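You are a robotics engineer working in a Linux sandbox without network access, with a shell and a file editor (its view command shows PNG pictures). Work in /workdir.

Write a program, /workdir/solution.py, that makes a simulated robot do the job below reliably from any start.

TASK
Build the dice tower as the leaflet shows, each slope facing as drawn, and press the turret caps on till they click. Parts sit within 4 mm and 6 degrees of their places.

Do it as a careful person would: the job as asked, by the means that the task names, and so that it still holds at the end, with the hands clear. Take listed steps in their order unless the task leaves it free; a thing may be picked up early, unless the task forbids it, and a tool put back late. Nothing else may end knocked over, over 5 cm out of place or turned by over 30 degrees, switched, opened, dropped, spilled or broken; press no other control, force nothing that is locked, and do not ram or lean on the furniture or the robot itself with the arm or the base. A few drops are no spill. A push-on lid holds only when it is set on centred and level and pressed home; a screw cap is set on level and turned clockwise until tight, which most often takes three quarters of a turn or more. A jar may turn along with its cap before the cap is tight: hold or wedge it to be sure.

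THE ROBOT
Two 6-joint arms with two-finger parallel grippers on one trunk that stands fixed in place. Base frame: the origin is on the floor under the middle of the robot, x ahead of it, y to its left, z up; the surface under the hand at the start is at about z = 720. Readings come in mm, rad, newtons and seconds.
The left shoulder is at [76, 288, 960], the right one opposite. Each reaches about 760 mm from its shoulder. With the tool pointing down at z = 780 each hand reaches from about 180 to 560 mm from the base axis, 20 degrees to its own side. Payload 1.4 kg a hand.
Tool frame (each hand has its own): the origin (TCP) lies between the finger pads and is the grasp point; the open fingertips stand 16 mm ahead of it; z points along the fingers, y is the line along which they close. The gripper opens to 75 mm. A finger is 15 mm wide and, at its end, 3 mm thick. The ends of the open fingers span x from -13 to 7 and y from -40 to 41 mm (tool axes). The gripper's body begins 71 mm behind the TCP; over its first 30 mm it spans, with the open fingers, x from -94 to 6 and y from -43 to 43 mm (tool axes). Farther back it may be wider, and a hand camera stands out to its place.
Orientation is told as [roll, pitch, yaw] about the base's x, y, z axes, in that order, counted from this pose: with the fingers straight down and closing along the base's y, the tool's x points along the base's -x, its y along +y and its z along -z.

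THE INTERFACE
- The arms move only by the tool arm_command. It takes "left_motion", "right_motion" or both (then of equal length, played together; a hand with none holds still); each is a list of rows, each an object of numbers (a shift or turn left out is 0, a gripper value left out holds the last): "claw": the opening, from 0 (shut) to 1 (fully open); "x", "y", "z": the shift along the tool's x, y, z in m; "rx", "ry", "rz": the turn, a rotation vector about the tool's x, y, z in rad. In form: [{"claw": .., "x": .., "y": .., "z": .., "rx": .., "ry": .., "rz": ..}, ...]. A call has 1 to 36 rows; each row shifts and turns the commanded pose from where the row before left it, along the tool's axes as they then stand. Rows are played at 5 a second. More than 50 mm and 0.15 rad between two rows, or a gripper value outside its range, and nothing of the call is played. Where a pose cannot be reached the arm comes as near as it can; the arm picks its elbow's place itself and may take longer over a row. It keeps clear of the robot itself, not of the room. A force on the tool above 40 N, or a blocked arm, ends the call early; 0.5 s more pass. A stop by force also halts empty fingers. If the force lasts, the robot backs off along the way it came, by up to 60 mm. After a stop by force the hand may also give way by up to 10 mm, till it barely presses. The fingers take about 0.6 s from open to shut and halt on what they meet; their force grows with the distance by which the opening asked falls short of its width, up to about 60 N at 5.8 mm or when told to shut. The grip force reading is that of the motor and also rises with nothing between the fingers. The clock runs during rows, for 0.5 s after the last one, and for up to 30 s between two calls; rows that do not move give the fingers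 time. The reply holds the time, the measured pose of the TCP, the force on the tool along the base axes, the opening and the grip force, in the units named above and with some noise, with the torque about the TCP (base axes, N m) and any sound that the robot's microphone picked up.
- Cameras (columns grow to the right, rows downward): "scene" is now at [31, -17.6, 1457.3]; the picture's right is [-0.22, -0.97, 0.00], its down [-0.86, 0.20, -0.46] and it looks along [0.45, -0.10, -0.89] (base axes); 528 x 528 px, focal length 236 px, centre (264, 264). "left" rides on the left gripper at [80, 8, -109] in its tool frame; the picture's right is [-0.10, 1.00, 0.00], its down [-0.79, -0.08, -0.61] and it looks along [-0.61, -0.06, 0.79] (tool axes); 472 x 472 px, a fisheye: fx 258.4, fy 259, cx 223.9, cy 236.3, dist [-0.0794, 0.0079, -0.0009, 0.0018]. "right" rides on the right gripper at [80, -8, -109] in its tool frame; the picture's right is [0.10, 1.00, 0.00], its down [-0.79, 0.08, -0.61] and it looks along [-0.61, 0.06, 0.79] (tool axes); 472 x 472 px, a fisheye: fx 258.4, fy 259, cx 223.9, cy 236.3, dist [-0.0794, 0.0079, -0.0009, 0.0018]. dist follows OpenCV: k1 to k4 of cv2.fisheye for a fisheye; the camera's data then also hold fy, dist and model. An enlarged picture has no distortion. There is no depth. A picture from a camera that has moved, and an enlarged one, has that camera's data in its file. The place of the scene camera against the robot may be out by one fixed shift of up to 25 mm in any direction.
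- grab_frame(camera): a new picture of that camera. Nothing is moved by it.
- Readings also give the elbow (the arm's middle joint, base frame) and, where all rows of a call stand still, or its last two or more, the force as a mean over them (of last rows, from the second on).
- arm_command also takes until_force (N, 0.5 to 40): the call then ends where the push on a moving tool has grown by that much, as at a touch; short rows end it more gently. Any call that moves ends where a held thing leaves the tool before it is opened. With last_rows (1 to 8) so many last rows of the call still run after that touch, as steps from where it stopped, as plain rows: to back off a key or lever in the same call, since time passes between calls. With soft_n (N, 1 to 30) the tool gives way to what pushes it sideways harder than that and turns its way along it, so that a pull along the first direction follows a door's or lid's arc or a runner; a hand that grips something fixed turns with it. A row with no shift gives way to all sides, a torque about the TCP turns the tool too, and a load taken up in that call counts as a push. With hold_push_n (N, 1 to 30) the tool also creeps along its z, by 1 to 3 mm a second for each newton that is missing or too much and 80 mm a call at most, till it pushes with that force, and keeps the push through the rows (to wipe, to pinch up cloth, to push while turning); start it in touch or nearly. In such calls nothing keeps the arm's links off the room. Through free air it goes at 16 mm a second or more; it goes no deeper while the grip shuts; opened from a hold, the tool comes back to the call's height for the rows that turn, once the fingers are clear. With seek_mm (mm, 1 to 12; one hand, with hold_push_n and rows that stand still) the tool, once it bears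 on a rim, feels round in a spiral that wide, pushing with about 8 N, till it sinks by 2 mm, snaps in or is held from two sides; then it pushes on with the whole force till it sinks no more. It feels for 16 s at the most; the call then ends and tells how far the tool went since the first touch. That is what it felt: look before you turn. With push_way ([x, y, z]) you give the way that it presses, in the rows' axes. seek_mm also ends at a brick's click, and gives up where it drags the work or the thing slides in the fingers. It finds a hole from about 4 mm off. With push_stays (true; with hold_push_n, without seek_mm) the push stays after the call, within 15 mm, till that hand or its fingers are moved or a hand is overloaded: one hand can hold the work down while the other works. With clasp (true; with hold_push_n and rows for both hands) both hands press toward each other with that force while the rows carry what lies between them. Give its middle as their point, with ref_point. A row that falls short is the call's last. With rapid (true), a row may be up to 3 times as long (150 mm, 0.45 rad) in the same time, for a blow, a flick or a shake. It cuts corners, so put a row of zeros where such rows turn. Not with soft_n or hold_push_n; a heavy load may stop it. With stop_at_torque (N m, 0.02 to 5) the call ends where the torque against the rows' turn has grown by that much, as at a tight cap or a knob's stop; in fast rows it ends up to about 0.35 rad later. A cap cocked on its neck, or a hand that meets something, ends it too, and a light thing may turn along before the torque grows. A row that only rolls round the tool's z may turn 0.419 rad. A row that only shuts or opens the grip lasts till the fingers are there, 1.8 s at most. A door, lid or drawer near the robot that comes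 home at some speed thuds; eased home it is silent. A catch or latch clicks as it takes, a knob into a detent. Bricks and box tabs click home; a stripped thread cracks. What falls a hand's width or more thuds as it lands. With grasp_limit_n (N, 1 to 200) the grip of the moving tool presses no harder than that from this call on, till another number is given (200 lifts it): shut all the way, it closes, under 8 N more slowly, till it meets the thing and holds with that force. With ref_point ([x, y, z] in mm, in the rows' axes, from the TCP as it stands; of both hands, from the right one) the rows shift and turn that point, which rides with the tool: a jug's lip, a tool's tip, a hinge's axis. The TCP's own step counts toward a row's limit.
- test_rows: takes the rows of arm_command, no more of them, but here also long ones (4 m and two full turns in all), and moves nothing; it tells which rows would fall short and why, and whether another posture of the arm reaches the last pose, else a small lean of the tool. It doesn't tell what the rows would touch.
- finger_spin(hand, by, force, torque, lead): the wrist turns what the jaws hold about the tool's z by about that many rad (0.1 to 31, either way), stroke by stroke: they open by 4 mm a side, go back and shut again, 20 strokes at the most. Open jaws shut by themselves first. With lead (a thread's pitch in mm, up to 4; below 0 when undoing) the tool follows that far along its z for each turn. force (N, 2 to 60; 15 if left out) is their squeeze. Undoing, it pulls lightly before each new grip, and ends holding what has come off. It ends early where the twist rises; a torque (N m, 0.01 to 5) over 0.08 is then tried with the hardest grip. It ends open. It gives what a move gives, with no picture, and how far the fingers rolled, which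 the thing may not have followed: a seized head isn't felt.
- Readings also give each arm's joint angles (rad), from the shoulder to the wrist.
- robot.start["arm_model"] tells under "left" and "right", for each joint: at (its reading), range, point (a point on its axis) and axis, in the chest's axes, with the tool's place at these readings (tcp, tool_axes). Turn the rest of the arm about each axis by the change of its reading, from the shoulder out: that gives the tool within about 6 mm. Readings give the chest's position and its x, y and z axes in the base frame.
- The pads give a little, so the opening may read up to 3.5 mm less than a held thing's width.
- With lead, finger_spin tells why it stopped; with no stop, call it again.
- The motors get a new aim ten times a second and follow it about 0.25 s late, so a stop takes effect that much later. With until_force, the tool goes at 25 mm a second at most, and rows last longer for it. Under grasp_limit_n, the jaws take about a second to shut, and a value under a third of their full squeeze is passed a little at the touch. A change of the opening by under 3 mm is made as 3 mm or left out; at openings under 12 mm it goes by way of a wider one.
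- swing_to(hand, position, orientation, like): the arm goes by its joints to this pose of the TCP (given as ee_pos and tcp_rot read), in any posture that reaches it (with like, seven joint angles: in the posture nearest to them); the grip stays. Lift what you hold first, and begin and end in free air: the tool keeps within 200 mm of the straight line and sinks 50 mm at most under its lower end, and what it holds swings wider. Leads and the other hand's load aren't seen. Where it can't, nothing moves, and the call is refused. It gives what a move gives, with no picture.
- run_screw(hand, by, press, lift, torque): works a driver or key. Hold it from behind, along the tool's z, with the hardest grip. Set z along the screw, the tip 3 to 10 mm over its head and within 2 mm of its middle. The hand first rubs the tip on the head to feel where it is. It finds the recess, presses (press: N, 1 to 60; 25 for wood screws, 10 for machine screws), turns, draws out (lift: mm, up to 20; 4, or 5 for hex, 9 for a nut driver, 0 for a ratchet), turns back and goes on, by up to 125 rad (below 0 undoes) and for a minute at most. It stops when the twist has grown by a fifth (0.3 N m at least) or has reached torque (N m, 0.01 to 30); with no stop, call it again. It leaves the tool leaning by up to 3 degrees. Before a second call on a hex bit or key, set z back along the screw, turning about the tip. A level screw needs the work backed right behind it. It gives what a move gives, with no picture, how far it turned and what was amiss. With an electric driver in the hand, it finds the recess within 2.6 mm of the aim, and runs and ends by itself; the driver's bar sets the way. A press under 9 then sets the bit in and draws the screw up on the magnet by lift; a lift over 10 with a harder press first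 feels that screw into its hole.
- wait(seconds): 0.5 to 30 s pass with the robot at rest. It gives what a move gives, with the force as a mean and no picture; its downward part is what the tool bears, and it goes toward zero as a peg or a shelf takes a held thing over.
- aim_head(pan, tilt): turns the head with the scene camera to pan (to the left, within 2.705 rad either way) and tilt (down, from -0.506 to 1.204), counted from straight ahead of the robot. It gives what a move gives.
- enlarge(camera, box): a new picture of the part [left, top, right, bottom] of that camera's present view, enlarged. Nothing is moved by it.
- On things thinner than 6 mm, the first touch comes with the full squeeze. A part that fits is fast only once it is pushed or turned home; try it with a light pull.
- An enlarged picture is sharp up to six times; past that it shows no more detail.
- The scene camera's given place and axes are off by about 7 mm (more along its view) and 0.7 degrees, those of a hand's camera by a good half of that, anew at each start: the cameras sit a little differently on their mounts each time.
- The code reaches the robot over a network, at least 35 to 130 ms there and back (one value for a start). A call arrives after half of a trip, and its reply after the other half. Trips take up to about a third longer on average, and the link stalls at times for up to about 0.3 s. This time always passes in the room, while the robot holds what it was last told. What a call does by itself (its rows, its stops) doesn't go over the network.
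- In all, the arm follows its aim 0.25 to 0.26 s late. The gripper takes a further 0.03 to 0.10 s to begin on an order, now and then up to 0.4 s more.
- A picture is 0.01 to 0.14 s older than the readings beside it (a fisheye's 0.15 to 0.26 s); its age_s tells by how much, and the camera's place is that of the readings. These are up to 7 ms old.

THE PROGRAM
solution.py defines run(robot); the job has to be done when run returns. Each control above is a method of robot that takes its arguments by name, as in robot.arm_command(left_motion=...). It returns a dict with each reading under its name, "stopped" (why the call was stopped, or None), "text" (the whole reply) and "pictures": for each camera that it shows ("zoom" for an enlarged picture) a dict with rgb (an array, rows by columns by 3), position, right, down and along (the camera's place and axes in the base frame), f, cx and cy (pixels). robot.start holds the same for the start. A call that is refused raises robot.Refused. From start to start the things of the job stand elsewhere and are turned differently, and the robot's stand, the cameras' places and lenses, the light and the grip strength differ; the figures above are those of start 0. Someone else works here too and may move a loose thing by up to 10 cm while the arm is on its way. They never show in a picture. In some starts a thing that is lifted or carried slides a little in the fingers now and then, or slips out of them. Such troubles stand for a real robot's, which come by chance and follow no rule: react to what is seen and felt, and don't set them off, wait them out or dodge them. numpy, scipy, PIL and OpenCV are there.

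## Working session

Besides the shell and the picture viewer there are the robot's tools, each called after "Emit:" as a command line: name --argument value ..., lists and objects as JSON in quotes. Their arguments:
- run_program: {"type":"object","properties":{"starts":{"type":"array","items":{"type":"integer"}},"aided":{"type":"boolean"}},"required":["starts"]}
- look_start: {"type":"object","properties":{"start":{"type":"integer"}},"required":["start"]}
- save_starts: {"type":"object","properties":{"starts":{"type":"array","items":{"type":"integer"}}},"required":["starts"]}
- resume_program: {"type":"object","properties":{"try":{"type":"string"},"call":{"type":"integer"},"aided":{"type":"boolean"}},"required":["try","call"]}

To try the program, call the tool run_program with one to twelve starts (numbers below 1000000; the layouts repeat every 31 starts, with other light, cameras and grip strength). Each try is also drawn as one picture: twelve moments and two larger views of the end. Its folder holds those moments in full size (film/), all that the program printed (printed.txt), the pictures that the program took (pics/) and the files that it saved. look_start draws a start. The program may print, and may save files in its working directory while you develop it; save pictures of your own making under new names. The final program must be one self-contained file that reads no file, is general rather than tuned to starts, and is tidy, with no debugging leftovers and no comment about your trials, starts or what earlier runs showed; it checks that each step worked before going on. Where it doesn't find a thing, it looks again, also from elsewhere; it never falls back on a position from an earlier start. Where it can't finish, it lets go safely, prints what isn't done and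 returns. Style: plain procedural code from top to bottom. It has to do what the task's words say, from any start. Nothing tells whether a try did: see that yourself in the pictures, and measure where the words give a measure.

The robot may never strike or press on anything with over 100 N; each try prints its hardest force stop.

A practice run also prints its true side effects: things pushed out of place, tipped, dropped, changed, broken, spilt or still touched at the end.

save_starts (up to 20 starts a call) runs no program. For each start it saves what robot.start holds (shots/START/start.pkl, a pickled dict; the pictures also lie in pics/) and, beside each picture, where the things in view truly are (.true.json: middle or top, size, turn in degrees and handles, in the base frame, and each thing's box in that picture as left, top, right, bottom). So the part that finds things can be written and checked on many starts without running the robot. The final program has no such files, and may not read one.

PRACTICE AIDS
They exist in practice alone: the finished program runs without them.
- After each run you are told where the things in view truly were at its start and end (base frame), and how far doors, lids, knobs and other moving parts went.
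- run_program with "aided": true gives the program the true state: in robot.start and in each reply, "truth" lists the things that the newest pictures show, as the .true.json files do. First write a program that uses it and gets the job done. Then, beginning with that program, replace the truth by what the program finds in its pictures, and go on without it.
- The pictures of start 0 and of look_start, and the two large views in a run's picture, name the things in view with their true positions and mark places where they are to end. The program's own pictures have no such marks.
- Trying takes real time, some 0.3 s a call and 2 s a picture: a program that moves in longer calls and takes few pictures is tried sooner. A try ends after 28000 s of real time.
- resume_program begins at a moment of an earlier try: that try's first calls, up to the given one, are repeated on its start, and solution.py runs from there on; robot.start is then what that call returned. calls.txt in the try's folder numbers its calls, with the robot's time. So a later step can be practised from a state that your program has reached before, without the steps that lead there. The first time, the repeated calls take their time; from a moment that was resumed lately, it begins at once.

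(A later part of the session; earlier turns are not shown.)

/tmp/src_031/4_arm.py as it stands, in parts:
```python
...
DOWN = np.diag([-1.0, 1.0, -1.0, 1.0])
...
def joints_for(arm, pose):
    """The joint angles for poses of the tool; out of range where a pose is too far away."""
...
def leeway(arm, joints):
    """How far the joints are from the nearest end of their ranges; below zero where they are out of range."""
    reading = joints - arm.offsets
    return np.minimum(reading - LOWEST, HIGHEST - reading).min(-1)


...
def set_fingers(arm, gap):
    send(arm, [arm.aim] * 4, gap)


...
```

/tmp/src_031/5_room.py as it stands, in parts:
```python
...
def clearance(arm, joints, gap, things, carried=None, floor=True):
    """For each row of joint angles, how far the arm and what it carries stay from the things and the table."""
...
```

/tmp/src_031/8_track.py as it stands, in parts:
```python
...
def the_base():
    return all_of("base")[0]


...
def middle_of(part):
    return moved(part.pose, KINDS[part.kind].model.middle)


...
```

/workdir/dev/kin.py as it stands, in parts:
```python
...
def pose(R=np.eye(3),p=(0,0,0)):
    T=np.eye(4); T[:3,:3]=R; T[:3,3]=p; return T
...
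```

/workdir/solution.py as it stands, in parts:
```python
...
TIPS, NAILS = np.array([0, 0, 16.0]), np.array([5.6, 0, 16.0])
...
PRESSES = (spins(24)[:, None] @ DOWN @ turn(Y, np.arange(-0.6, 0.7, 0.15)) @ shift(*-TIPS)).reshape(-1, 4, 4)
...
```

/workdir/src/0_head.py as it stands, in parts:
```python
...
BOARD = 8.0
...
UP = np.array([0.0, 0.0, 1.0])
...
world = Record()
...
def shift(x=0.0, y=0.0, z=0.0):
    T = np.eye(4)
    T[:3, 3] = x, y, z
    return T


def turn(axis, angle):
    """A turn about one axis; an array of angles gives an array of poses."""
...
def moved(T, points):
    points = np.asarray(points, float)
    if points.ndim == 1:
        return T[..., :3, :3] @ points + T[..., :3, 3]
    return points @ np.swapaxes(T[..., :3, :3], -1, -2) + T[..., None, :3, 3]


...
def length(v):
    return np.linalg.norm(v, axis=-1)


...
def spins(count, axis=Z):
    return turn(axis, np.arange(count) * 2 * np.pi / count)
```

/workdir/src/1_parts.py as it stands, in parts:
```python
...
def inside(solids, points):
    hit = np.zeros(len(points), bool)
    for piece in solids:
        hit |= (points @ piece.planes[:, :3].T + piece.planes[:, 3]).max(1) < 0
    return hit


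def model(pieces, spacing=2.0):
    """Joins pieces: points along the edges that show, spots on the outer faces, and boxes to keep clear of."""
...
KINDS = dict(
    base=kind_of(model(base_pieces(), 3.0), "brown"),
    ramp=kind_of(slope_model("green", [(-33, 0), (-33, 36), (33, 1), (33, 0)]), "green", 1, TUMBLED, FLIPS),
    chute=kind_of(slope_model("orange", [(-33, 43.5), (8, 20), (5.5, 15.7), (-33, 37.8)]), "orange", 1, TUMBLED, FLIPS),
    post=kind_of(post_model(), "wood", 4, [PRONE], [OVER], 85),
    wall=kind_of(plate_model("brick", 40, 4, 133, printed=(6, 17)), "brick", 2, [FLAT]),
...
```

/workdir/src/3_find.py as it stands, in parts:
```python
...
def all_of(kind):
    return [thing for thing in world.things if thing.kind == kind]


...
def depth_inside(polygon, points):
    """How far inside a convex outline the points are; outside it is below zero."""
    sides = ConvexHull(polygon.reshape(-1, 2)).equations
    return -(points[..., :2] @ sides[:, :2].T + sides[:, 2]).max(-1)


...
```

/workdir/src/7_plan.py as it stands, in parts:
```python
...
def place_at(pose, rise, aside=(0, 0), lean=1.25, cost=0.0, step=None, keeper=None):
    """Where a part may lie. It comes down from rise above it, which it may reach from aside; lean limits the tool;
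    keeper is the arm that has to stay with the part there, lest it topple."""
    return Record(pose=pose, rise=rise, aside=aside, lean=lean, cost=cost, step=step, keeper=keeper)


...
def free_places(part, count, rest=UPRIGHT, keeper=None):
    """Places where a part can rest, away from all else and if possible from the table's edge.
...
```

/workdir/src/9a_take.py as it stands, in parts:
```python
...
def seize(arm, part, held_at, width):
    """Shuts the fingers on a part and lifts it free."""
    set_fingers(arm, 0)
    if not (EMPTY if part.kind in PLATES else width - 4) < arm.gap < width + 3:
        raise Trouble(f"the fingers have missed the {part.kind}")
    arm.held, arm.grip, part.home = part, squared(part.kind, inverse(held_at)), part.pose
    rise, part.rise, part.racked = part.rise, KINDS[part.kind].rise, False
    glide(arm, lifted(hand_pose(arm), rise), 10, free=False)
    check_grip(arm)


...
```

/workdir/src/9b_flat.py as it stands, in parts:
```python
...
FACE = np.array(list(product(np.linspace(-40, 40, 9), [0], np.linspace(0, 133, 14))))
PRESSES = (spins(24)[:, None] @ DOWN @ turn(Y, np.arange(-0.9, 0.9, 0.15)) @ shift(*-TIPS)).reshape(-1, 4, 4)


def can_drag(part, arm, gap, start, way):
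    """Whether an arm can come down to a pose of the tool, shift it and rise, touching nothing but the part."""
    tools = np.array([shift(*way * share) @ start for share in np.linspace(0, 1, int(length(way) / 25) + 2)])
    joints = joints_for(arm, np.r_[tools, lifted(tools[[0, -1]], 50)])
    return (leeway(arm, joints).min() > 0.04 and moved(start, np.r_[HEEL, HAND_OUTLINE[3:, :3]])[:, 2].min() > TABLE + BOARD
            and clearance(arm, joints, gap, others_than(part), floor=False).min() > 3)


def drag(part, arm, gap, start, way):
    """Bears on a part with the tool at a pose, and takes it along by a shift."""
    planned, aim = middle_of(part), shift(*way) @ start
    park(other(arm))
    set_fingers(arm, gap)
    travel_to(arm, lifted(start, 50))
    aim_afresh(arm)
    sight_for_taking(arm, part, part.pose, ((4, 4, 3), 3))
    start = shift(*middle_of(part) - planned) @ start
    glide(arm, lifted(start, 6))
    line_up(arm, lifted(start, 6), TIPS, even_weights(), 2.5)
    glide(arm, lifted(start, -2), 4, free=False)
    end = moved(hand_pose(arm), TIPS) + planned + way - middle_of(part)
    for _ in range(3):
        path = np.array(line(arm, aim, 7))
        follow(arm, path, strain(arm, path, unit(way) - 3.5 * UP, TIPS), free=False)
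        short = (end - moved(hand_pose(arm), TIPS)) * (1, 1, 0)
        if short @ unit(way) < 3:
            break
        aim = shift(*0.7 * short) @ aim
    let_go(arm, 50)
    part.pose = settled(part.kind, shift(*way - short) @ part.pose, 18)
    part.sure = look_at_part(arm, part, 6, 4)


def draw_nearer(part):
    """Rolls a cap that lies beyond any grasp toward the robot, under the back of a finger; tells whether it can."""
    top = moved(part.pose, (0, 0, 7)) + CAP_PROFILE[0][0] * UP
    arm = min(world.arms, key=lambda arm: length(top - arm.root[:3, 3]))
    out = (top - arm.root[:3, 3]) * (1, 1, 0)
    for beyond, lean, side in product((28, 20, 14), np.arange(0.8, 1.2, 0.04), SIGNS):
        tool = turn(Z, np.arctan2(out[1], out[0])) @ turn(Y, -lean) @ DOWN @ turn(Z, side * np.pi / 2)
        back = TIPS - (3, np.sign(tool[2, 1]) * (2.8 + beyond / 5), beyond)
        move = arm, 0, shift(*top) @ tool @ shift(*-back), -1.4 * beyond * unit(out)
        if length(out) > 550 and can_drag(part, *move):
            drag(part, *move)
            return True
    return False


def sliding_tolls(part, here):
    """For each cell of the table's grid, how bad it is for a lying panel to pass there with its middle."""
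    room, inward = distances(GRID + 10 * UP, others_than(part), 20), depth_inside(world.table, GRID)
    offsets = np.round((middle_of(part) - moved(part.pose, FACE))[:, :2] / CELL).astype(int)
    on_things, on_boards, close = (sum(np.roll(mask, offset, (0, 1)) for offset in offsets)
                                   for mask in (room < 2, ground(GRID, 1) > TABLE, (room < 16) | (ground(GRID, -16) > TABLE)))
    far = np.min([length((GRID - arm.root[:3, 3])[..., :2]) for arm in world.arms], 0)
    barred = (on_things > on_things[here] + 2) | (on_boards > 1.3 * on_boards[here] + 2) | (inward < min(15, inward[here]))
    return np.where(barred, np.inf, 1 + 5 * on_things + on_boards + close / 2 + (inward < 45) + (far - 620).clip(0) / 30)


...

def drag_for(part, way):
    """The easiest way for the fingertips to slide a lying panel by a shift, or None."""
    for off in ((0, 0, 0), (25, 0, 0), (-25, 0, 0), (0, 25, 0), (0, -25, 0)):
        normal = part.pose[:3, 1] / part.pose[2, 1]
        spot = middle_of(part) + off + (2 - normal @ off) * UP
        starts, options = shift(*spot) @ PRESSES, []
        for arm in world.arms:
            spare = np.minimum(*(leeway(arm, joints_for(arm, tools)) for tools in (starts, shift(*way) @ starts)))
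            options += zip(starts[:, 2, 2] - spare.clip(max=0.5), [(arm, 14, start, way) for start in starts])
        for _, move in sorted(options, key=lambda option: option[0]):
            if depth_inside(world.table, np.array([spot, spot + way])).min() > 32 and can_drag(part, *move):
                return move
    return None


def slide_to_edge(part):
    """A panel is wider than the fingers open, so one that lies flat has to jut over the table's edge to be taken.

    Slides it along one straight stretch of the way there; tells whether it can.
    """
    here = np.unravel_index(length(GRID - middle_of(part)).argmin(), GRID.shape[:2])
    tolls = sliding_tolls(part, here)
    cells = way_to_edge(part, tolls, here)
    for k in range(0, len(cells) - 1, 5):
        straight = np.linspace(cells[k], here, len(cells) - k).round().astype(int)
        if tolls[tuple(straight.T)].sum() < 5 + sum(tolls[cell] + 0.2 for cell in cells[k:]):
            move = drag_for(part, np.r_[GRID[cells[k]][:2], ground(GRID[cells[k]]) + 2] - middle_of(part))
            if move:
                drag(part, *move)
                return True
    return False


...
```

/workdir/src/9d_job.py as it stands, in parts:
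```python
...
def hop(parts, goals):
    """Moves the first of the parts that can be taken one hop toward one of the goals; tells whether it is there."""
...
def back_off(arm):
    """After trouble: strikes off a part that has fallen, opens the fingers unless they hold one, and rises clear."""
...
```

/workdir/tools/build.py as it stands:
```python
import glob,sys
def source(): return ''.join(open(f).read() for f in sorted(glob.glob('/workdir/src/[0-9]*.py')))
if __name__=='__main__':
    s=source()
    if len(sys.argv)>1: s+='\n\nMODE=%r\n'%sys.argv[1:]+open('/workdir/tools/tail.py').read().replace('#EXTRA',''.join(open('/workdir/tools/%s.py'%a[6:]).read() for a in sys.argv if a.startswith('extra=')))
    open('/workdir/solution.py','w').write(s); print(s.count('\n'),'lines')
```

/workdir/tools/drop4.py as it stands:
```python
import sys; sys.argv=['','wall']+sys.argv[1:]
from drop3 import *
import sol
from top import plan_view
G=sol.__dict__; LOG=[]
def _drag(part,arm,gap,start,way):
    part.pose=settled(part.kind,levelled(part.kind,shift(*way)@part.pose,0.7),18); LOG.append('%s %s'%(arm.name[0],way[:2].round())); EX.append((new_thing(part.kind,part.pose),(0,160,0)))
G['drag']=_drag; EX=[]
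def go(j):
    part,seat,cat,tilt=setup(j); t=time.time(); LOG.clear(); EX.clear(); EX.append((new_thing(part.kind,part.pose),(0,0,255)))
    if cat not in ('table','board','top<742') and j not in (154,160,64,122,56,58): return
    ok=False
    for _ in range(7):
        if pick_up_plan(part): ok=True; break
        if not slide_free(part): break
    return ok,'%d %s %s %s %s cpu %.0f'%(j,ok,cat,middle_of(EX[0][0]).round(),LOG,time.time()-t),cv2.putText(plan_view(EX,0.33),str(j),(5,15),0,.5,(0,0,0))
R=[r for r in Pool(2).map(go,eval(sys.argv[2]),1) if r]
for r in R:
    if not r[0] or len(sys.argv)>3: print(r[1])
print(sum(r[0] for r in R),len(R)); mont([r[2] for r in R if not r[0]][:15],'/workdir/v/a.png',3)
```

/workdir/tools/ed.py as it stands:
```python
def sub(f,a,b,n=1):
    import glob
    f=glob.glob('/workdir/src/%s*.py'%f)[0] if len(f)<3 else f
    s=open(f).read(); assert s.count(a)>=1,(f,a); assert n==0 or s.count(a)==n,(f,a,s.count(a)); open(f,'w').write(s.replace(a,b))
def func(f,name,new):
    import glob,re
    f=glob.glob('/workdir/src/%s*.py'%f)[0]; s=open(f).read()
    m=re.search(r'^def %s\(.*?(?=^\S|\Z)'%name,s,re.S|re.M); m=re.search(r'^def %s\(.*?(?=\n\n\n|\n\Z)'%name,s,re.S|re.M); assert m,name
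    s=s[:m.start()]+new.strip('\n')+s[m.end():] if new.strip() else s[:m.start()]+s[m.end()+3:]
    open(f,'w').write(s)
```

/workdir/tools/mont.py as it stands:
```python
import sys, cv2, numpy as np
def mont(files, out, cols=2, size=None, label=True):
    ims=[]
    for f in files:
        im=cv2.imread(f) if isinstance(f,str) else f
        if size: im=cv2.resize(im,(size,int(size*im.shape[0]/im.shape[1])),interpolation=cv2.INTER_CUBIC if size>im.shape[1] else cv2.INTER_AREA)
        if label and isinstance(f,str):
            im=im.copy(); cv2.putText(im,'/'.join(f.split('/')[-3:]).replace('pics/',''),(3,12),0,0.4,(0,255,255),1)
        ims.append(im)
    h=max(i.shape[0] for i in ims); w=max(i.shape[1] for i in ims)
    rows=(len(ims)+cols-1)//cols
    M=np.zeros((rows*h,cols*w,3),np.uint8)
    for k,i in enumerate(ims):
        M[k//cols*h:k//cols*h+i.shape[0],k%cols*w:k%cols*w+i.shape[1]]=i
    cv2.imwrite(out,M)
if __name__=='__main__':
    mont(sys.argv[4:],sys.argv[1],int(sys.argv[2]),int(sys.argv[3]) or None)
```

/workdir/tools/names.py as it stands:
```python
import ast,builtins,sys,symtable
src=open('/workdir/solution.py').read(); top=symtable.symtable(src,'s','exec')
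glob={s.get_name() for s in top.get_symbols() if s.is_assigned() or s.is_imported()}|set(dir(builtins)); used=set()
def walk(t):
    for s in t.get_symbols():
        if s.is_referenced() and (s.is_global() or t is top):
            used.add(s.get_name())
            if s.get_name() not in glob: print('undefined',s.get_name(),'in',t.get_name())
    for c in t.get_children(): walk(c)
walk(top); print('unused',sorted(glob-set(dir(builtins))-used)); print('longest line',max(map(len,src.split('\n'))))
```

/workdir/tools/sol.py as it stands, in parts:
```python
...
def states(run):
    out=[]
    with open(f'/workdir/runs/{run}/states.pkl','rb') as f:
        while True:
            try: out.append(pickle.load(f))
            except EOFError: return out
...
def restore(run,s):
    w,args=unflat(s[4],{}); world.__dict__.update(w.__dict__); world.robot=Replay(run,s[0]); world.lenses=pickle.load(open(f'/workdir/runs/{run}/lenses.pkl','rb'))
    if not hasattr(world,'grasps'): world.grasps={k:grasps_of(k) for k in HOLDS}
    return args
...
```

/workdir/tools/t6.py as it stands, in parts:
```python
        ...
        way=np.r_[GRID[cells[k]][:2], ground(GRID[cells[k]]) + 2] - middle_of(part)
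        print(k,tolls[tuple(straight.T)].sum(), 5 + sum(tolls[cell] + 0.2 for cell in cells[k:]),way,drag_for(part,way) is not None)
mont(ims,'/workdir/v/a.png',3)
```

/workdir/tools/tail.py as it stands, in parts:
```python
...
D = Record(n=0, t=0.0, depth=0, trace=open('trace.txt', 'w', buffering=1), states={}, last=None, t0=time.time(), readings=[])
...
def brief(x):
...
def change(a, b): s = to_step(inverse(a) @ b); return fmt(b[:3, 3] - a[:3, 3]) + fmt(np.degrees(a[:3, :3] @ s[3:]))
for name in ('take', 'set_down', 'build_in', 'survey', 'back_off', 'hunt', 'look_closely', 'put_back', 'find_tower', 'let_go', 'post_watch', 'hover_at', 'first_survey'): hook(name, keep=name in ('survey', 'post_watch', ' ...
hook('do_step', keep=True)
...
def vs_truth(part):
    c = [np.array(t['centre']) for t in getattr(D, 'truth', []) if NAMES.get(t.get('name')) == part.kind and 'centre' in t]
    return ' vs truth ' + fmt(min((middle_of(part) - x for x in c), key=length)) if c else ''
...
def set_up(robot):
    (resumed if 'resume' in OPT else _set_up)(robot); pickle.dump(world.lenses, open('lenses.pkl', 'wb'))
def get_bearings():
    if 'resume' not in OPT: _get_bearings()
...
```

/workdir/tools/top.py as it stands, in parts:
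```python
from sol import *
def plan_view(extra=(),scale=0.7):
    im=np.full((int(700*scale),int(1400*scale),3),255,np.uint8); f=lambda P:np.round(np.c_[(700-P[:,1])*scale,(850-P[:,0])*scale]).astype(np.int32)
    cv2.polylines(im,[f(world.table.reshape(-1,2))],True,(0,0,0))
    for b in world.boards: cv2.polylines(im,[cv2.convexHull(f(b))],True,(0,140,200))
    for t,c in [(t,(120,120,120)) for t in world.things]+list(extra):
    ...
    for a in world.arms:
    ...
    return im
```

```bash
cd /workdir/tools; time python3 drop4.py 'range(0,len(D),2)' v
```

```text
10 True table [ 403. -238.  722.] ['r [139. -34.]', 'r [ 40. -24.]', 'r [ 20. -20.]', 'r [  36. -140.]', 'r [ -44. -140.]', 'r [-28. -60.]'] cpu 117
20 False table [ 723. -418.  722.] [] cpu 3
26 False table [ 700. -152.  722.] ['r [  22. -104.]', 'r [   8. -120.]', 'r [  0. -40.]'] cpu 13
28 False table [491.  52. 722.] ['l [ 79. -68.]', 'r [100. -36.]', 'r [ 36. -36.]', 'r [ -8. -20.]', 'r [-12. -40.]', 'r [  48. -140.]', 'r [   8. -160.]'] cpu 36
30 True top<742 [ 593. -520.  727.] ['r [ 13. -32.]', 'r [-176. -100.]'] cpu 5
32 False table [464. 106. 722.] ['l [26. 18.]', 'l [ 80. -12.]', 'l [ 60. -48.]', 'l [   0. -120.]', 'r [  48. -120.]', 'r [  4. -60.]', 'r [  4. -40.]'] cpu 24
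34 True table [ 654. -172.  722.] ['r [ 24. -36.]', 'r [  4. -40.]', 'r [  0. -40.]', 'r [  8. -80.]', 'r [-24. -60.]', 'r [-360. -232.]'] cpu 23
36 True top<742 [ 634. -201.  727.] ['r [ 36. -23.]', 'r [ 12. -40.]', 'r [  4. -40.]', 'r [ -8. -60.]', 'r [-172. -200.]', 'r [-200.  -96.]'] cpu 17
42 True table [639.  -4. 722.] ['r [  39. -252.]', 'r [  0. -80.]', 'r [ -40. -100.]', 'r [-332. -224.]'] cpu 10
46 True table [528. 147. 722.] ['l [ 98. -83.]', 'l [   8. -120.]', 'r [  44. -120.]', 'r [  16. -200.]', 'r [-388. -284.]'] cpu 13
52 False table [ 704. -428.  722.] [] cpu 4
54 False table [ 703. -265.  722.] ['r [-13. -87.]', 'r [  4. -60.]', 'r [  4. -20.]', 'r [  0. -20.]', 'r [  0. -20.]', 'r [-20. -60.]', 'r [-220. -120.]'] cpu 34
56 False top<800 [ 534. -213.  749.] ['r [32. 33.]', 'r [24. 12.]', 'r [ 60. -20.]', 'r [  16. -300.]', 'r [  4. -40.]', 'r [-132. -124.]', 'r [-200.    0.]'] cpu 36
58 False top<800 [ 489. -203.  747.] ['r [41. 39.]'] cpu 65
60 False board [ 467. -483.  730.] [] cpu 2
64 False top<765 [ 532. -214.  748.] ['r [38. 42.]'] cpu 37
68 False table [610.   4. 722.] ['r [ 56. -76.]', 'r [   0. -100.]', 'r [ 44. -60.]', 'r [-20. -80.]', 'r [-12. -60.]', 'r [ -28. -100.]', 'r [-20. -60.]'] cpu 62
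76 False table [378.  39. 722.] ['l [196. -35.]', 'r [ 60. -24.]', 'r [ 20. -20.]', 'r [  28. -140.]', 'r [ 24. -40.]', 'r [ -4. -80.]', 'r [ -52. -200.]'] cpu 45
82 False table [562. -10. 722.] ['r [ 84. -54.]', 'r [ 60. -56.]', 'r [ -8. -40.]', 'r [   4. -100.]', 'r [  4. -20.]', 'r [ 24. -60.]', 'r [  8. -20.]'] cpu 24
86 False top<742 [ 704. -413.  726.] [] cpu 3
88 False top<742 [ 320. -280.  727.] [] cpu 9
92 False top<742 [ 637. -259.  727.] ['r [45. 43.]', 'r [ 24. -40.]', 'r [   0. -240.]', 'r [ -8. -80.]', 'r [ -8. -20.]', 'r [-20. -20.]', 'r [-160.  -36.]'] cpu 18
96 True top<742 [ 582. -171.  728.] ['r [40. 31.]', 'r [ 24. -36.]', 'r [   0. -120.]', 'r [   0. -120.]', 'r [-200. -220.]', 'r [-200.  -24.]'] cpu 29
98 False top<742 [ 606. -169.  727.] ['r [16. 17.]', 'r [20. -4.]', 'r [  8. -20.]', 'r [   0. -120.]', 'r [  0. -80.]', 'r [-12. -60.]', 'r [-392. -224.]'] cpu 55
122 False top<765 [ 537. -227.  747.] ['r [89. 87.]', 'r [20. -8.]', 'r [  4. -20.]', 'r [   0. -220.]', 'r [ -4. -80.]', 'r [  0. -40.]', 'r [-376. -152.]'] cpu 53
134 False table [ 692. -482.  722.] ['r [ -6. -34.]', 'r [  0. -20.]', 'r [ -4. -20.]'] cpu 14
136 False table [ 608. -229.  722.] ['r [ 78. -55.]', 'r [ -28. -260.]', 'r [ -8. -40.]', 'r [ -8. -20.]', 'r [ -4. -20.]', 'r [-36. -40.]', 'r [-100.    4.]'] cpu 17
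140 False table [ 603. -243.  722.] ['r [ 67. -21.]', 'r [ 16. -40.]', 'r [ -36. -280.]', 'r [-12. -40.]', 'r [-36. -40.]', 'r [-100.    4.]', 'r [-80.   8.]'] cpu 15
142 True top<742 [ 655. -496.  727.] ['r [ 35. -40.]', 'r [ -8. -60.]', 'r [-60. -60.]', 'r [-60.  -8.]', 'r [-140.   12.]'] cpu 12
148 True table [ 588. -408.  722.] ['r [  -6. -224.]', 'r [-36. -28.]'] cpu 5
152 False table [ 445. -250.  722.] ['r [ 49. -10.]', 'r [20. -0.]'] cpu 47
154 False top<752 [ 455. -293.  732.] ['r [19. 21.]'] cpu 35
158 True table [ 394. -647.  722.] ['r [-148.   -5.]'] cpu 3
160 False top<752 [ 499. -114.  737.] [] cpu 42
164 True top<742 [ 639. -389.  726.] ['r [ 15. -15.]', 'r [  8. -20.]', 'r [-16. -60.]', 'r [-20. -80.]', 'r [-48. -60.]', 'r [-320.  -36.]'] cpu 18
11 35
real	8m4.100s
user	15m39.382s
sys	0m1.567s
```

View /workdir/v/a.png

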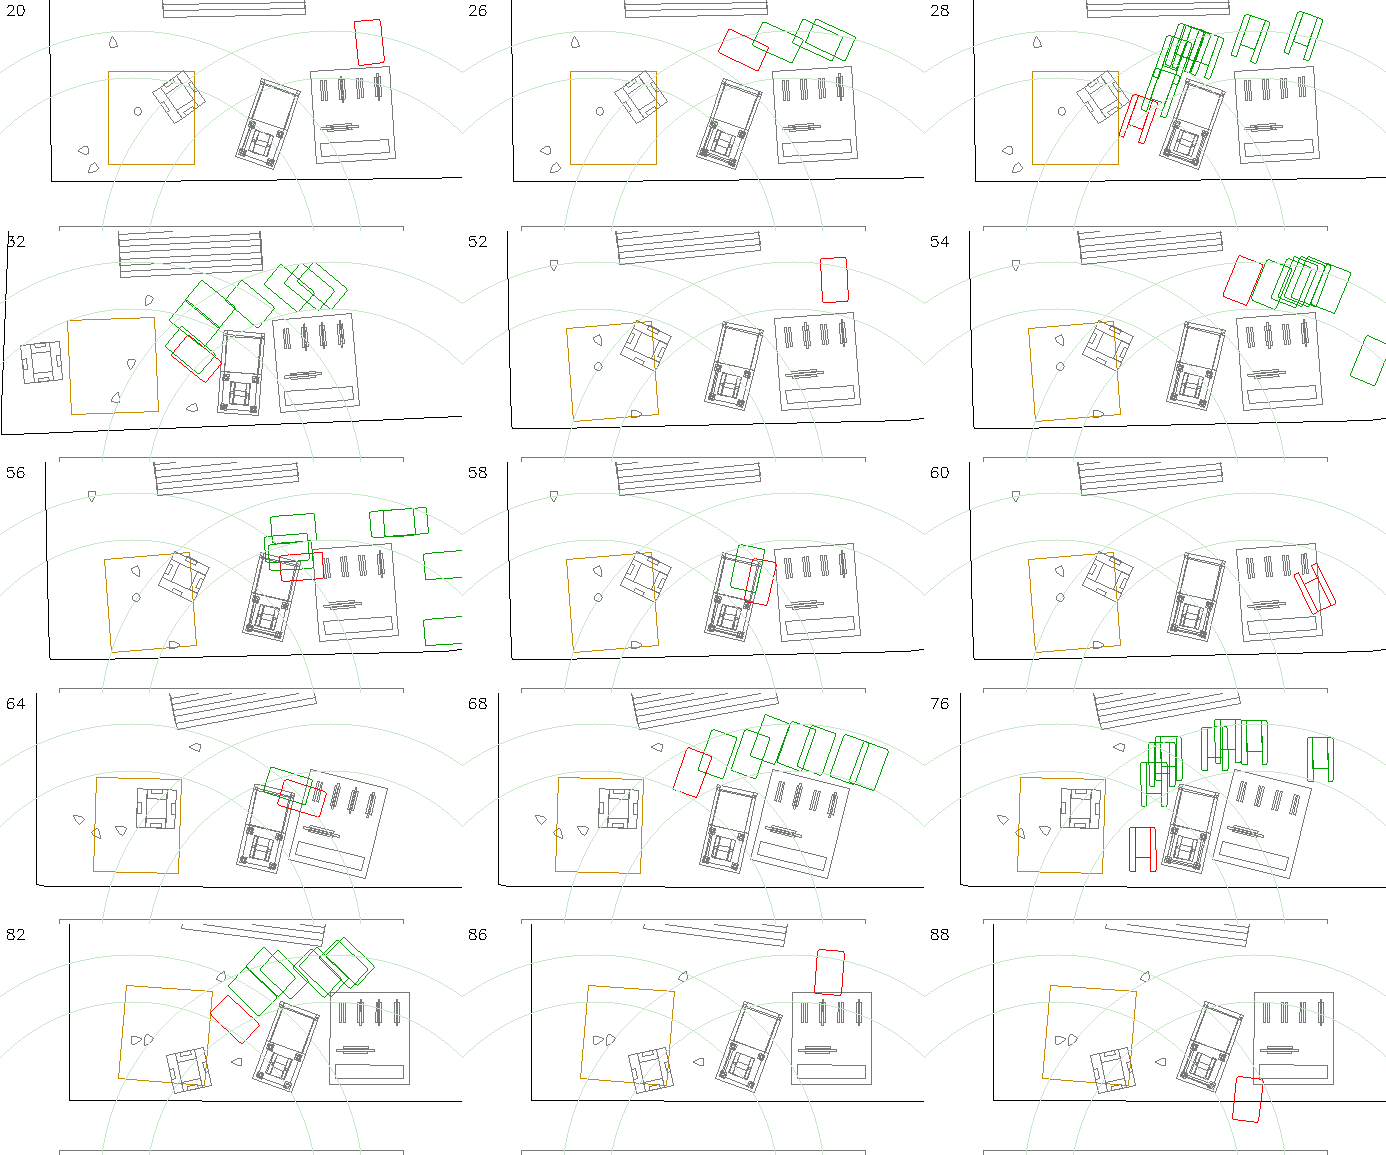

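```bash
cd /workdir; cat > /tmp/e.py <<'E'
import sys; sys.path.insert(0,'/workdir/tools')
from ed import *
sub('9b','''PRESSES = (spins(24)[:, None] @ DOWN @ turn(Y, np.arange(-0.9, 0.9, 0.15)) @ shift(*-TIPS)).reshape(-1, 4, 4)''',
'''PRESSES = np.array([spin @ DOWN @ turn(Y, tilt) @ turn(X, askew) @ shift(*-TIPS)
                    for spin, tilt, askew in product(spins(18), np.arange(-0.8, 0.9, 0.2), np.arange(-0.9, 1, 0.3))])''')
func('9b','drag_for','''def drag_for(part, way):
    """The easiest way for the shut fingertips to slide a lying panel by a shift, or None."""
    spots = moved(part.pose, np.array(list(product((-24, 0, 24), [0], (22, 52, 80, 112)))))
    inward = np.minimum(*(depth_inside(world.table, spots + end) for end in (0, way)))
    spots = spots[(inward > 32) & (length(spots - part.pose[:3, 3]) > 45 * (part.kind == "gate"))] + 2 * UP
    starts, options = np.vstack([shift(*spot) @ PRESSES for spot in spots]), []
    awkward = starts[:, 2, 2] + np.abs(starts[:, 2, 1]) + length(moved(starts, TIPS) - middle_of(part)) / 200
    for arm in world.arms:
        spare = np.minimum(*(leeway(arm, joints_for(arm, tools)) for tools in (starts, shift(*way) @ starts)))
        options += [(awkward[k] - min(spare[k], 0.5), arm, starts[k]) for k in np.flatnonzero(spare > 0.04)]
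    options.sort(key=lambda option: option[0])
    return next(((arm, start, way) for _, arm, start in options[:100] + options[100::5] if can_drag(part, arm, start, way)), None)
''')
sub('9b','def can_drag(part, arm, gap, start, way):','def can_drag(part, arm, start, way):')
sub('9b','clearance(arm, joints, gap, others','clearance(arm, joints, 0, others')
sub('9b','def drag(part, arm, gap, start, way):\n    """Bears on a part with the tool at a pose,','def drag(part, arm, start, way):\n    """Bears on a part with the shut fingers, the tool being at a pose,')
sub('9b','set_fingers(arm, gap)','set_fingers(arm, 0)')
sub('9b','move = arm, 0, shift','move = arm, shift')
sub('9b','< 5 + sum(tolls[cell] + 0.2 for cell in cells[k:])','< 10 + sum(tolls[cell] + 0.6 for cell in cells[k:])')
sub('9b','(on_things > on_things[here] + 2) | (on_boards > 1.3 * on_boards[here] + 2) | (inward < min(15, inward[here]))','(on_things > 1.3 * on_things[here] + 2) | (on_boards > 1.3 * on_boards[here] + 2) | (inward < min(15, inward[here]))')
E
python3 /tmp/e.py; cd tools; sed -i 's/def _drag(part,arm,gap,start,way)/def _drag(part,arm,start,way)/; s/range(7)/range(10)/; s/%(arm.name\[0\],way\[:2\].round())/%(arm.name[0]+"%.1f"%abs(start[2,1]),way[:2].round().astype(int))/' drop4.py; (time python3 drop4.py 'range(0,len(D),2)' v) > /tmp/drop4.txt 2>&1 &
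cd /workdir; python3 - <<'E'
import sys; sys.path.insert(0,'tools')
from sol import *
run='031_start28'
for s in states(run):
    if s[2]=='do_step' and s[0]<130: print(s[:4])
s=[s for s in states(run) if s[2]=='plan_hop'][-1]; part=restore(run,s)[0]
import sol
def d(part,arm,start,way): print(start,way,joints_for(arm,start))
sol.drag=d
print(draw_nearer(part))
E
```

```text
(48, 101.3, 'do_step', 0)
(67, 153.1, 'do_step', 0)
(91, 198.9, 'do_step', 0)
[[  0.04  -0.44   0.9  792.63]
 [ -1.    -0.02   0.04 328.92]
 [ -0.    -0.9   -0.44 744.33]
 [  0.     0.     0.     1.  ]] [-39.16  -1.71   0.  ] [ 0.11  1.64  0.54 -0.16  0.06 -1.54]
True
```

```bash
cd /workdir; cat > tools/farcap.py <<'E'
def _run(robot):
    set_up(robot); get_bearings()
    world.site = the_base().pose
    part = max(all_of('cap'), key=lambda c: c.pose[0, 3])
    for _ in range(9):
        try:
            if hop([part], free_places(part, 50)): break
        except Replan: pass
        except Trouble as t:
            print(t); back_off(world.arms[0])
        print(D.n, brief(part), part.sure)
E
sed -i "s/for name in ('take', 'set_down',/for name in ('take', 'drag', 'set_down',/" tools/tail.py; python3 tools/names.py; python3 tools/build.py extra=farcap resume=031_start28:48 moves=1
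```

```text
undefined PARTS in tip_up
unused ['FACE', 'PRESSES', 'cap_hold', 'drag', 'os', 'state', 'tip_up']
longest line 323
2666 lines
```

Emit:
resume_program --try "031_start28" --call 48 --aided true

```text
start 28: the program ran to its end; ended at 263 s after 73 calls; force stops 0; side effects: none; picture: runs/043_start28/film.png
truly, at the start (base frame, mm): dice tower base middle [584.0, 1.0, 792.0], turned -87.0 degrees; dice ramp middle [336.0, 72.0, 742.0], turned -61.0 degrees; dice chute middle [438.0, 30.0, 742.0], turned -97.0 degrees; dice chute middle [377.0, 283.0, 750.0], turned 101.0 degrees; corner post middle [352.0, -233.0, 813.0], turned -90.0 degrees; corner post middle [352.0, -288.0, 813.0], turned -90.0 degrees; corner post middle [352.0, -343.0, 813.0], turned -90.0 degrees; corner post middle [352.0, -398.0, 813.0], turned -90.0 degrees; wall panel middle [532.0, -232.0, 794.0], turned 0.0 degrees; wall panel middle [532.0, -342.0, 794.0], turned 0.0 degrees; gate panel middle [532.0, -397.0, 794.0], turned 0.0 degrees; window panel middle [532.0, -287.0, 794.0], turned 0.0 degrees; tower crown middle [554.0, 238.0, 741.0], turned 7.0 degrees; end fence middle [417.0, -273.0, 745.0], turned -90.0 degrees; turret cap middle [295.0, 212.0, 731.0], turned 149.0 degrees; turret cap middle [463.0, 347.0, 739.0], turned -69.0 degrees
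truly, at the end (base frame, mm): dice tower base middle [584.0, 1.0, 792.0], turned -87.0 degrees; dice ramp middle [336.0, 72.0, 742.0], turned -61.0 degrees; dice chute middle [438.0, 30.0, 742.0], turned -97.0 degrees; dice chute middle [377.0, 283.0, 750.0], turned 101.0 degrees; corner post middle [352.0, -233.0, 813.0], turned -90.0 degrees; corner post middle [352.0, -288.0, 813.0], turned -90.0 degrees; corner post middle [352.0, -343.0, 813.0], turned -90.0 degrees; corner post middle [352.0, -398.0, 813.0], turned -90.0 degrees; wall panel middle [532.0, -232.0, 794.0], turned 0.0 degrees; wall panel middle [532.0, -342.0, 794.0], turned 0.0 degrees; gate panel middle [532.0, -397.0, 794.0], turned 0.0 degrees; window panel middle [532.0, -287.0, 794.0], turned 0.0 degrees; tower crown middle [554.0, 238.0, 741.0], turned 7.0 degrees; end fence middle [417.0, -273.0, 745.0], turned -90.0 degrees; turret cap middle [295.0, 212.0, 731.0], turned 149.0 degrees; turret cap middle [463.0, 347.0, 739.0], turned -69.0 degrees
59 cap@[755 339 732 95 92] True
71 cap@[738 339 732 95 93] True
92 cap@[398 -68 735 -38 89] True
calls 121 sim 263.4 real 230 cpu 26
```

```bash
cd /workdir; cut -c1-190 runs/043_start28/trace.txt | sed -n '1,75p' | grep -v route; sleep 200; cat /tmp/drop4.txt
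```

```text
  48  101.3 = plan_hop None cap@[778 338 731 94 90]
  48  101.3 = plan_hop None cap@[778 338 731 94 90]
  48  101.3 drag cap@[778 338 731 94 90] left T[793 329 744 64]  
  49  110.2  = set_fingers 0.0 -> 0.0
  50  116.7  . left 25 miss [0.0 -0.6 3.5] [-1 -11 11 -3 1 -1]
  52  117.4  = look_at_part True q 0.87 [-1.3 2.7 2.0][1.1 0.1 3.1] tilt 91.1 vs truth [315.2 -21.2 -6.3]
  53  119.8  . left 4 miss [-0.6 -0.5 -1.7] [-0 2 1 -2 2 3]
  53  119.8  = line_up 1.87 in 0
  54  121.8  . left 2 miss [1.8 -0.3 4.7] [-1 -4 -1 -6 -1 -2]
  55  124.3  . left 6 miss [0.3 -2.3 0.8] [-1 4 3 -22 9 1]
  55  124.3  let_go left 50 
  56  126.1   . left 1 miss [1.1 -1.4 1.6] [-2 1 -4 -2 1 -1]
  57  127.7   = set_fingers 13.0 -> 12.9
  58  129.9   . left 4 miss [-0.7 -1.0 -4.3] [-1 8 -0 -5 -0 -2]
  59  129.9  = look_at_part True q 0.28 [19.7 2.1 1.0][-22.9 178.4 3.6] tilt 92.3 vs truth [294.2 -23.0 -7.6]
  59  129.9 = plan_hop None cap@[755 339 731 -83 90]
  59  129.9 = plan_hop None cap@[755 339 731 -83 90]
  59  129.9 drag cap@[755 339 731 -83 90] left T[771 330 741 50]  
  60  138.4  = set_fingers 0.0 -> 0.0
  61  141.0  . left 5 miss [1.1 0.8 2.3] [2 -1 -1 -5 2 -1]
  63  141.9  = look_at_part True q 0.81 [-0.4 2.5 6.5][2.8 0.4 0.0] tilt 92.8 vs truth [293.8 -20.5 -2.2]
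  64  144.0  . left 3 miss [-0.7 0.4 -2.5] [1 3 3 -4 -0 3]
  65  145.7   . left 1 miss [-0.3 0.8 -0.2] [1 -2 3 0 -2 -3]
  65  145.7  = line_up 1.16 in 1
  66  147.5  . left 2 miss [4.4 1.7 11.2] [1 -11 -6 -4 -4 -2]
  67  150.3  . left 7 miss [5.0 -1.4 5.2] [-3 3 -2 -34 2 -1]
  67  150.3  let_go left 50 
  68  152.1   . left 1 miss [1.4 -0.9 1.6] [-1 1 -3 -3 1 -2]
  69  153.6   = set_fingers 13.0 -> 12.9
  70  155.8   . left 4 miss [-1.4 -0.9 -6.0] [-0 9 2 -4 2 -1]
  71  155.8  = look_at_part True q 0.36 [21.2 2.2 1.4][-20.7 178.7 4.2] tilt 92.7 vs truth [276.3 -23.4 -7.3]
  71  155.8 = plan_hop left grasp[4 -3 15 33] T[736 325 740 49] place[398 -68 731 -130] T[390 -80 741 20] 2 q[0.03 1.41 0.70 0.18 0.07 0.30][-0.85 1.00 1.31 0.49 0.07 0.21] cpu 1.8
  71  155.8 take left cap@[738 339 731 -84 90] 32.83 T[736 325 740 49] 
  72  161.5  = set_fingers 52.8 -> 53.0
  73  168.0  . left 24 miss [1.4 1.2 4.2] [1 -10 11 -12 -2 1]
  75  168.8  = look_at_part True q 0.84 [-0.1 -1.3 0.3][0.5 0.1 -1.7] tilt 90.5 vs truth [275.8 -24.6 -7.8]
  76  170.6   . left 1 miss [-0.4 0.5 -1.1] [-0 4 -7 7 -3 0]
  76  170.6  = line_up 0.84 in 1
  77  173.1  . left 6 miss [2.1 -1.5 1.2] [-2 6 -13 1 2 2]
  78  173.1  = look_at_part True q 0.68 [0.4 2.6 -0.2][0.0 0.0 0.3] tilt 90.5 vs truth [276.3 -22.1 -8.0]
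  79  174.9   . left 1 miss [-0.9 -1.0 0.2] [-1 0 -5 12 0 -0]
  80  176.5   . left 1 miss [0.5 -0.4 1.0] [-0 1 -7 6 1 1]
  80  176.5  = line_up 1.21 in 2
  81  178.0  = set_fingers 0.0 -> 31.7
  82  180.6  . left 6 miss [1.5 -0.0 -3.5] [-0 15 -15 -2 -0 1]
  83  180.6  = find_in_fingers True q 0.68 grip [11.3 12.2 6.9 57.8 94.7 -122.2] vs truth [277.2 -22.1 43.6]
  83  180.6 set_down left place[398 -68 731 -130]  
  84  188.9  . left 30 miss [1.7 -2.3 -1.7] [-0 4 2 -18 -0 -2]
  85  188.9  = find_in_fingers True q 0.68 grip [11.3 12.2 6.8 58.0 94.7 -122.3] vs truth [93.8 -292.7 53.2]
  86  191.2  . left 4 miss [-0.3 -0.0 0.9] [-0 -4 4 -2 0 -3]
  87  192.8   . left 1 miss [0.5 -0.0 0.7] [1 -1 -2 2 2 2]
  87  192.8  = line_up 0.33 in 1
  88  195.0  . left 4 miss [0.2 -1.0 8.0] [-1 -17 -1 14 -1 -3]
  88  195.0  let_go left 55 
  89  196.6   . left 1 miss [0.2 0.1 0.4] [0 -1 -1 1 0 0]
  90  198.2   = set_fingers 41.2 -> 41.7
  91  200.4   . left 4 miss [2.6 -1.2 0.4] [2 3 -5 -6 0 2]
  92  200.4  = look_at_part True q 0.78 [0.4 1.0 1.5][-0.7 0.6 -0.1] tilt 89.0 vs truth [93.4 -291.5 4.7]
  92  200.4 = plan_hop right grasp[2 0 12 22] T[386 -82 737 52] place[419 -127 720 -146] T[416 -122 739 38] 1 q[0.49 0.66 2.50 -0.89 -0.30 -0.25][0.81 1.01 1.63 0.66 0.65 -1.31] cpu 1.3
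  93  210.7 . left 30 miss [-0.3 0.5 -0.1] [-1 1 -2 1 -5 -1]
  93  210.7 take right cap@[398 -68 731 50 90] 22 T[386 -82 737 52] 
  94  212.3  = set_fingers 42.0 -> 42.0
  96  223.2  . right 41 miss [-1.8 -1.5 -2.4] [-3 4 4 -0 -4 -1]
  98  224.0  = look_at_part True q 0.96 [0.5 1.6 0.7][0.4 -0.3 0.5] tilt 90.5 vs truth [94.0 -290.0 0.5]
  99  225.8   . right 1 miss [-1.1 -1.3 -1.7] [-0 1 0 8 4 1]
  99  225.8  = line_up 1.91 in 1
 100  228.0  . right 4 miss [1.4 -0.5 -1.4] [0 6 -5 2 7 -6]
 101  228.0  = look_at_part True q 0.75 [-0.5 -1.2 0.0][-0.3 0.3 -0.1] tilt 90.0 vs truth [93.6 -291.1 0.6]
 102  229.7   . right 1 miss [2.0 0.5 1.7] [-2 -0 0 -11 -1 -0]
```

```bash
sleep 100; cat /tmp/drop4.txt; ps aux | grep drop4 | head -3
```

```text
multiprocessing.pool.RemoteTraceback: 
"""
Traceback (most recent call last):
  File "/workdir/tools/drop4.py", line 15, in go
    if not slide_free(part): break
           ~~~~~~~~~~^^^^^^
  File "/workdir/src/9b_flat.py", line 131, in slide_free
    return slide_to_edge(part)
  File "/workdir/src/9b_flat.py", line 121, in slide_to_edge
    move = drag_for(part, np.r_[GRID[cells[k]][:2], ground(GRID[cells[k]]) + 2] - middle_of(part))
  File "/workdir/src/9b_flat.py", line 101, in drag_for
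    starts, options = np.vstack([shift(*spot) @ PRESSES for spot in spots]), []
                      ~~~~~~~~~^^^^^^^^^^^^^^^^^^^^^^^^^^^^^^^^^^^^^^^^^^^^
ValueError: need at least one array to concatenate
"""

The above exception was the direct cause of the following exception:

Traceback (most recent call last):
  File "/workdir/tools/drop4.py", line 17, in <module>
    R=[r for r in Pool(2).map(go,eval(sys.argv[2]),1) if r]
                  ~~~~~~~~~~~^^^^^^^^^^^^^^^^^^^^^^^^
ValueError: need at least one array to concatenate

real	8m46.881s
user	15m56.592s
sys	0m1.644s
agent     9440  0.0  0.0   4320  2672 ?        S    04:46   0:00 grep drop4
```

```bash
cd /workdir; cat > /tmp/e.py <<'E'
import sys; sys.path.insert(0,'/workdir/tools')
from ed import *
func('9b','drag_for','''def drag_for(part, way):
    """The easiest way for the shut fingertips to slide a lying panel by a shift, or None."""
    spots = np.array(list(product((-22, 0, 22), [0], (22, 52, 80, 112))))
    spots = moved(part.pose, spots[inside(KINDS[part.kind].model.solids, spots)]) + 2 * UP
    starts, options = np.vstack([shift(*spot) @ PRESSES for spot in spots]), []
    ends = np.array([starts, shift(*way) @ starts])
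    backed = depth_inside(world.table, moved(ends, TIPS)).min(0) > 30
    awkward = starts[:, 2, 2] + np.abs(starts[:, 2, 1]) + length(moved(starts, TIPS) - middle_of(part)) / 200
    for arm in world.arms:
        spare = leeway(arm, joints_for(arm, ends)).min(0)
        options += [(awkward[k] - min(spare[k], 0.5), arm, starts[k]) for k in np.flatnonzero(backed & (spare > 0.04))]
    options.sort(key=lambda option: option[0])
    return next(((arm, start, way) for _, arm, start in options[:100] + options[100::5] if can_drag(part, arm, start, way)), None)
''')
E
python3 /tmp/e.py; cat > tools/trial.py <<'E'
world.site = the_base().pose
goal = place_at(all_of('rack')[0].pose @ shift(180, 82.5, BOARD), 55)
for _ in range(12):
    try:
        if hop([part], [goal]): break
    except Replan: pass
    except Trouble as t:
        print(t)
        for a in world.arms: back_off(a)
    print(D.n, brief(part), part.sure, vs_truth(part))
E
python3 tools/build.py extra=flat resume=026_start67:68 moves=1; python3 tools/names.py
```

```text
2673 lines
unused ['cap_hold', 'os', 'state']
longest line 323
```

Emit:
resume_program --try "026_start67" --call 68 --aided true

```text
start 67: the program ran to its end; ended at 379 s after 28 calls; force stops 0; side effects: none; picture: runs/044_start67/film.png
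truly, at the start (base frame, mm): dice tower base middle [589.0, -4.0, 792.0], turned 72.0 degrees; dice ramp middle [362.0, 478.0, 742.0], turned -176.0 degrees; dice chute middle [360.0, 305.0, 750.0], turned 169.0 degrees; dice chute middle [392.0, 69.0, 742.0], turned -22.0 degrees; corner post middle [343.0, -240.0, 813.0], turned -91.0 degrees; corner post middle [342.0, -295.0, 813.0], turned -91.0 degrees; corner post middle [341.0, -350.0, 813.0], turned -91.0 degrees; corner post middle [339.0, -405.0, 813.0], turned -91.0 degrees; wall panel middle [523.0, -244.0, 794.0], turned -1.0 degrees; wall panel middle [521.0, -354.0, 794.0], turned -1.0 degrees; gate panel middle [519.0, -409.0, 794.0], turned -1.0 degrees; window panel middle [522.0, -299.0, 794.0], turned -1.0 degrees; tower crown middle [553.0, 291.0, 741.0], turned 82.0 degrees; end fence middle [407.0, -281.0, 745.0], turned -91.0 degrees; turret cap middle [430.0, 350.0, 739.0], turned -30.0 degrees; turret cap middle [652.0, 184.0, 731.0], turned 51.0 degrees
truly, at the end (base frame, mm): dice tower base middle [589.0, -4.0, 792.0], turned 72.0 degrees; dice ramp middle [362.0, 478.0, 742.0], turned -176.0 degrees; dice chute middle [360.0, 305.0, 750.0], turned 169.0 degrees; dice chute middle [392.0, 69.0, 742.0], turned -22.0 degrees; corner post middle [343.0, -240.0, 813.0], turned -91.0 degrees; corner post middle [342.0, -295.0, 813.0], turned -91.0 degrees; corner post middle [341.0, -350.0, 813.0], turned -91.0 degrees; corner post middle [339.0, -405.0, 813.0], turned -91.0 degrees; wall panel middle [362.0, -64.0, 722.0], turned 0.0 degrees; wall panel middle [521.0, -354.0, 794.0], turned -1.0 degrees; gate panel middle [519.0, -409.0, 794.0], turned -1.0 degrees; window panel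 middle [522.0, -299.0, 794.0], turned -1.0 degrees; tower crown middle [553.0, 291.0, 741.0], turned 82.0 degrees; end fence middle [407.0, -281.0, 745.0], turned -91.0 degrees; turret cap middle [742.0, 326.0, 731.0], turned 0.0 degrees; turret cap middle [430.0, 350.0, 739.0], turned -30.0 degrees
no way to take the wall
69 wall@[356 -130 722 0 90] False  vs truth [-5.8 0.6 0.0]
71 wall@[352 -130 720 -180 89] True  vs truth [-10.5 0.4 -1.0]
no way to take the wall
72 wall@[352 -130 722 -180 90] False  vs truth [-10.5 0.4 0.0]
74 wall@[351 -130 720 180 89] True  vs truth [-10.0 0.1 -1.0]
no way to take the wall
75 wall@[351 -130 722 180 90] False  vs truth [-10.0 0.1 0.0]
77 wall@[354 -132 721 -180 90] True  vs truth [-8.8 -1.0 0.1]
no way to take the wall
78 wall@[354 -132 722 -180 90] False  vs truth [-8.8 -1.0 0.0]
80 wall@[351 -129 720 180 89] True  vs truth [-10.4 1.8 -0.7]
no way to take the wall
81 wall@[351 -129 722 180 90] False  vs truth [-10.4 1.8 0.0]
83 wall@[529 145 753 -110 98] True  vs truth [104.5 230.4 21.7]
the wall is not where it was
92 wall@[529 145 753 -110 98] False  vs truth [104.5 230.4 21.7]
96 wall@[463 -200 729 -15 83] True  vs truth [-73.6 90.0 -56.7]
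calls 96 sim 378.7 real 367 cpu 225
```

```bash
cd /workdir; cat tools/rp.py; grep -v "route\|\. left\|\. right" runs/044_start67/trace.txt | cut -c1-160 | head -30; cd tools; python3 rp.py 044_start67:69
```

```text
"""rp.py run:n ... : replays the look whose result line in trace.txt has call number n"""
from sol import *
ims=[]
for item in sys.argv[1:]:
    run,n=item.split(':'); s=[s for s in states(run) if s[0]<int(n) and s[2].startswith(('look','find_in'))][-1]; args=restore(run,s); LAST.all=[]
    try: r=globals()[s[2]](*args)
    except Trouble as e: r=e
    print(item,s[2],r if not isinstance(r,tuple) else r[1],[' '.join('%.0f/%d'%(b.agree*100,b.count) for b in f[1]) for f in LAST.all]); ims+=overlays(max(LAST.all,key=lambda f:f[1][-1].agree))
mont(ims,'/workdir/v/a.png',3 if len(ims)!=4 else 2,520)
  68  153.3 = plan_hop None wall@[356 -130 722 0 90]
  68  153.3 = plan_hop None wall@[356 -130 722 0 90]
  68  153.3 = plan_hop None wall@[279 -166 722 0 90]
  68  153.3 = plan_hop None wall@[279 -126 722 0 90]
  68  153.3 = plan_hop None wall@[279 -86 722 0 90]
  68  153.3 = plan_hop None wall@[279 -206 722 0 90]
  68  153.3 back_off left 
  68  153.3 back_off right 
  69  178.0  = set_fingers 21.1 -> 21.1
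  69  178.0 look_closely wall@[356 -130 722 0 90] 
  71  181.6 = plan_hop None wall@[352 -130 722 -180 90]
  71  181.6 = plan_hop None wall@[352 -130 722 -180 90]
  71  181.6 = plan_hop None wall@[279 -166 722 -180 90]
  71  181.6 = plan_hop None wall@[279 -126 722 -180 90]
  71  181.6 = plan_hop None wall@[279 -86 722 -180 90]
  71  181.6 = plan_hop None wall@[279 -206 722 -180 90]
  71  181.6 back_off left 
  71  181.6 back_off right 
  72  210.6  = set_fingers 29.1 -> 29.2
  72  210.6 look_closely wall@[352 -130 722 -180 90] 
  74  212.8 = plan_hop None wall@[351 -130 722 180 90]
  74  212.8 = plan_hop None wall@[351 -130 722 180 90]
  74  212.8 = plan_hop None wall@[278 -166 722 180 90]
  74  212.8 = plan_hop None wall@[278 -126 722 180 90]
  74  212.8 = plan_hop None wall@[278 -86 722 180 90]
  74  212.8 = plan_hop None wall@[278 -206 722 180 90]
  74  212.8 back_off left 
  74  212.8 back_off right 
  75  241.7  = set_fingers 37.2 -> 37.1
  75  241.7 look_closely wall@[351 -130 722 180 90] Traceback (most recent call last):
  File "/workdir/tools/rp.py", line 5, in <module>
    run,n=item.split(':'); s=[s for s in states(run) if s[0]<int(n) and s[2].startswith(('look','find_in'))][-1]; args=restore(run,s); LAST.all=[]
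                             ~~~~~~~~~~~~~~~~~~~~~~~~~~~~~~~~~~~~~~~~~~~~~~~~~~~~~~~~~~~~~~~~~~~~~~~~~~~~~~~^^^^
IndexError: list index out of range
```

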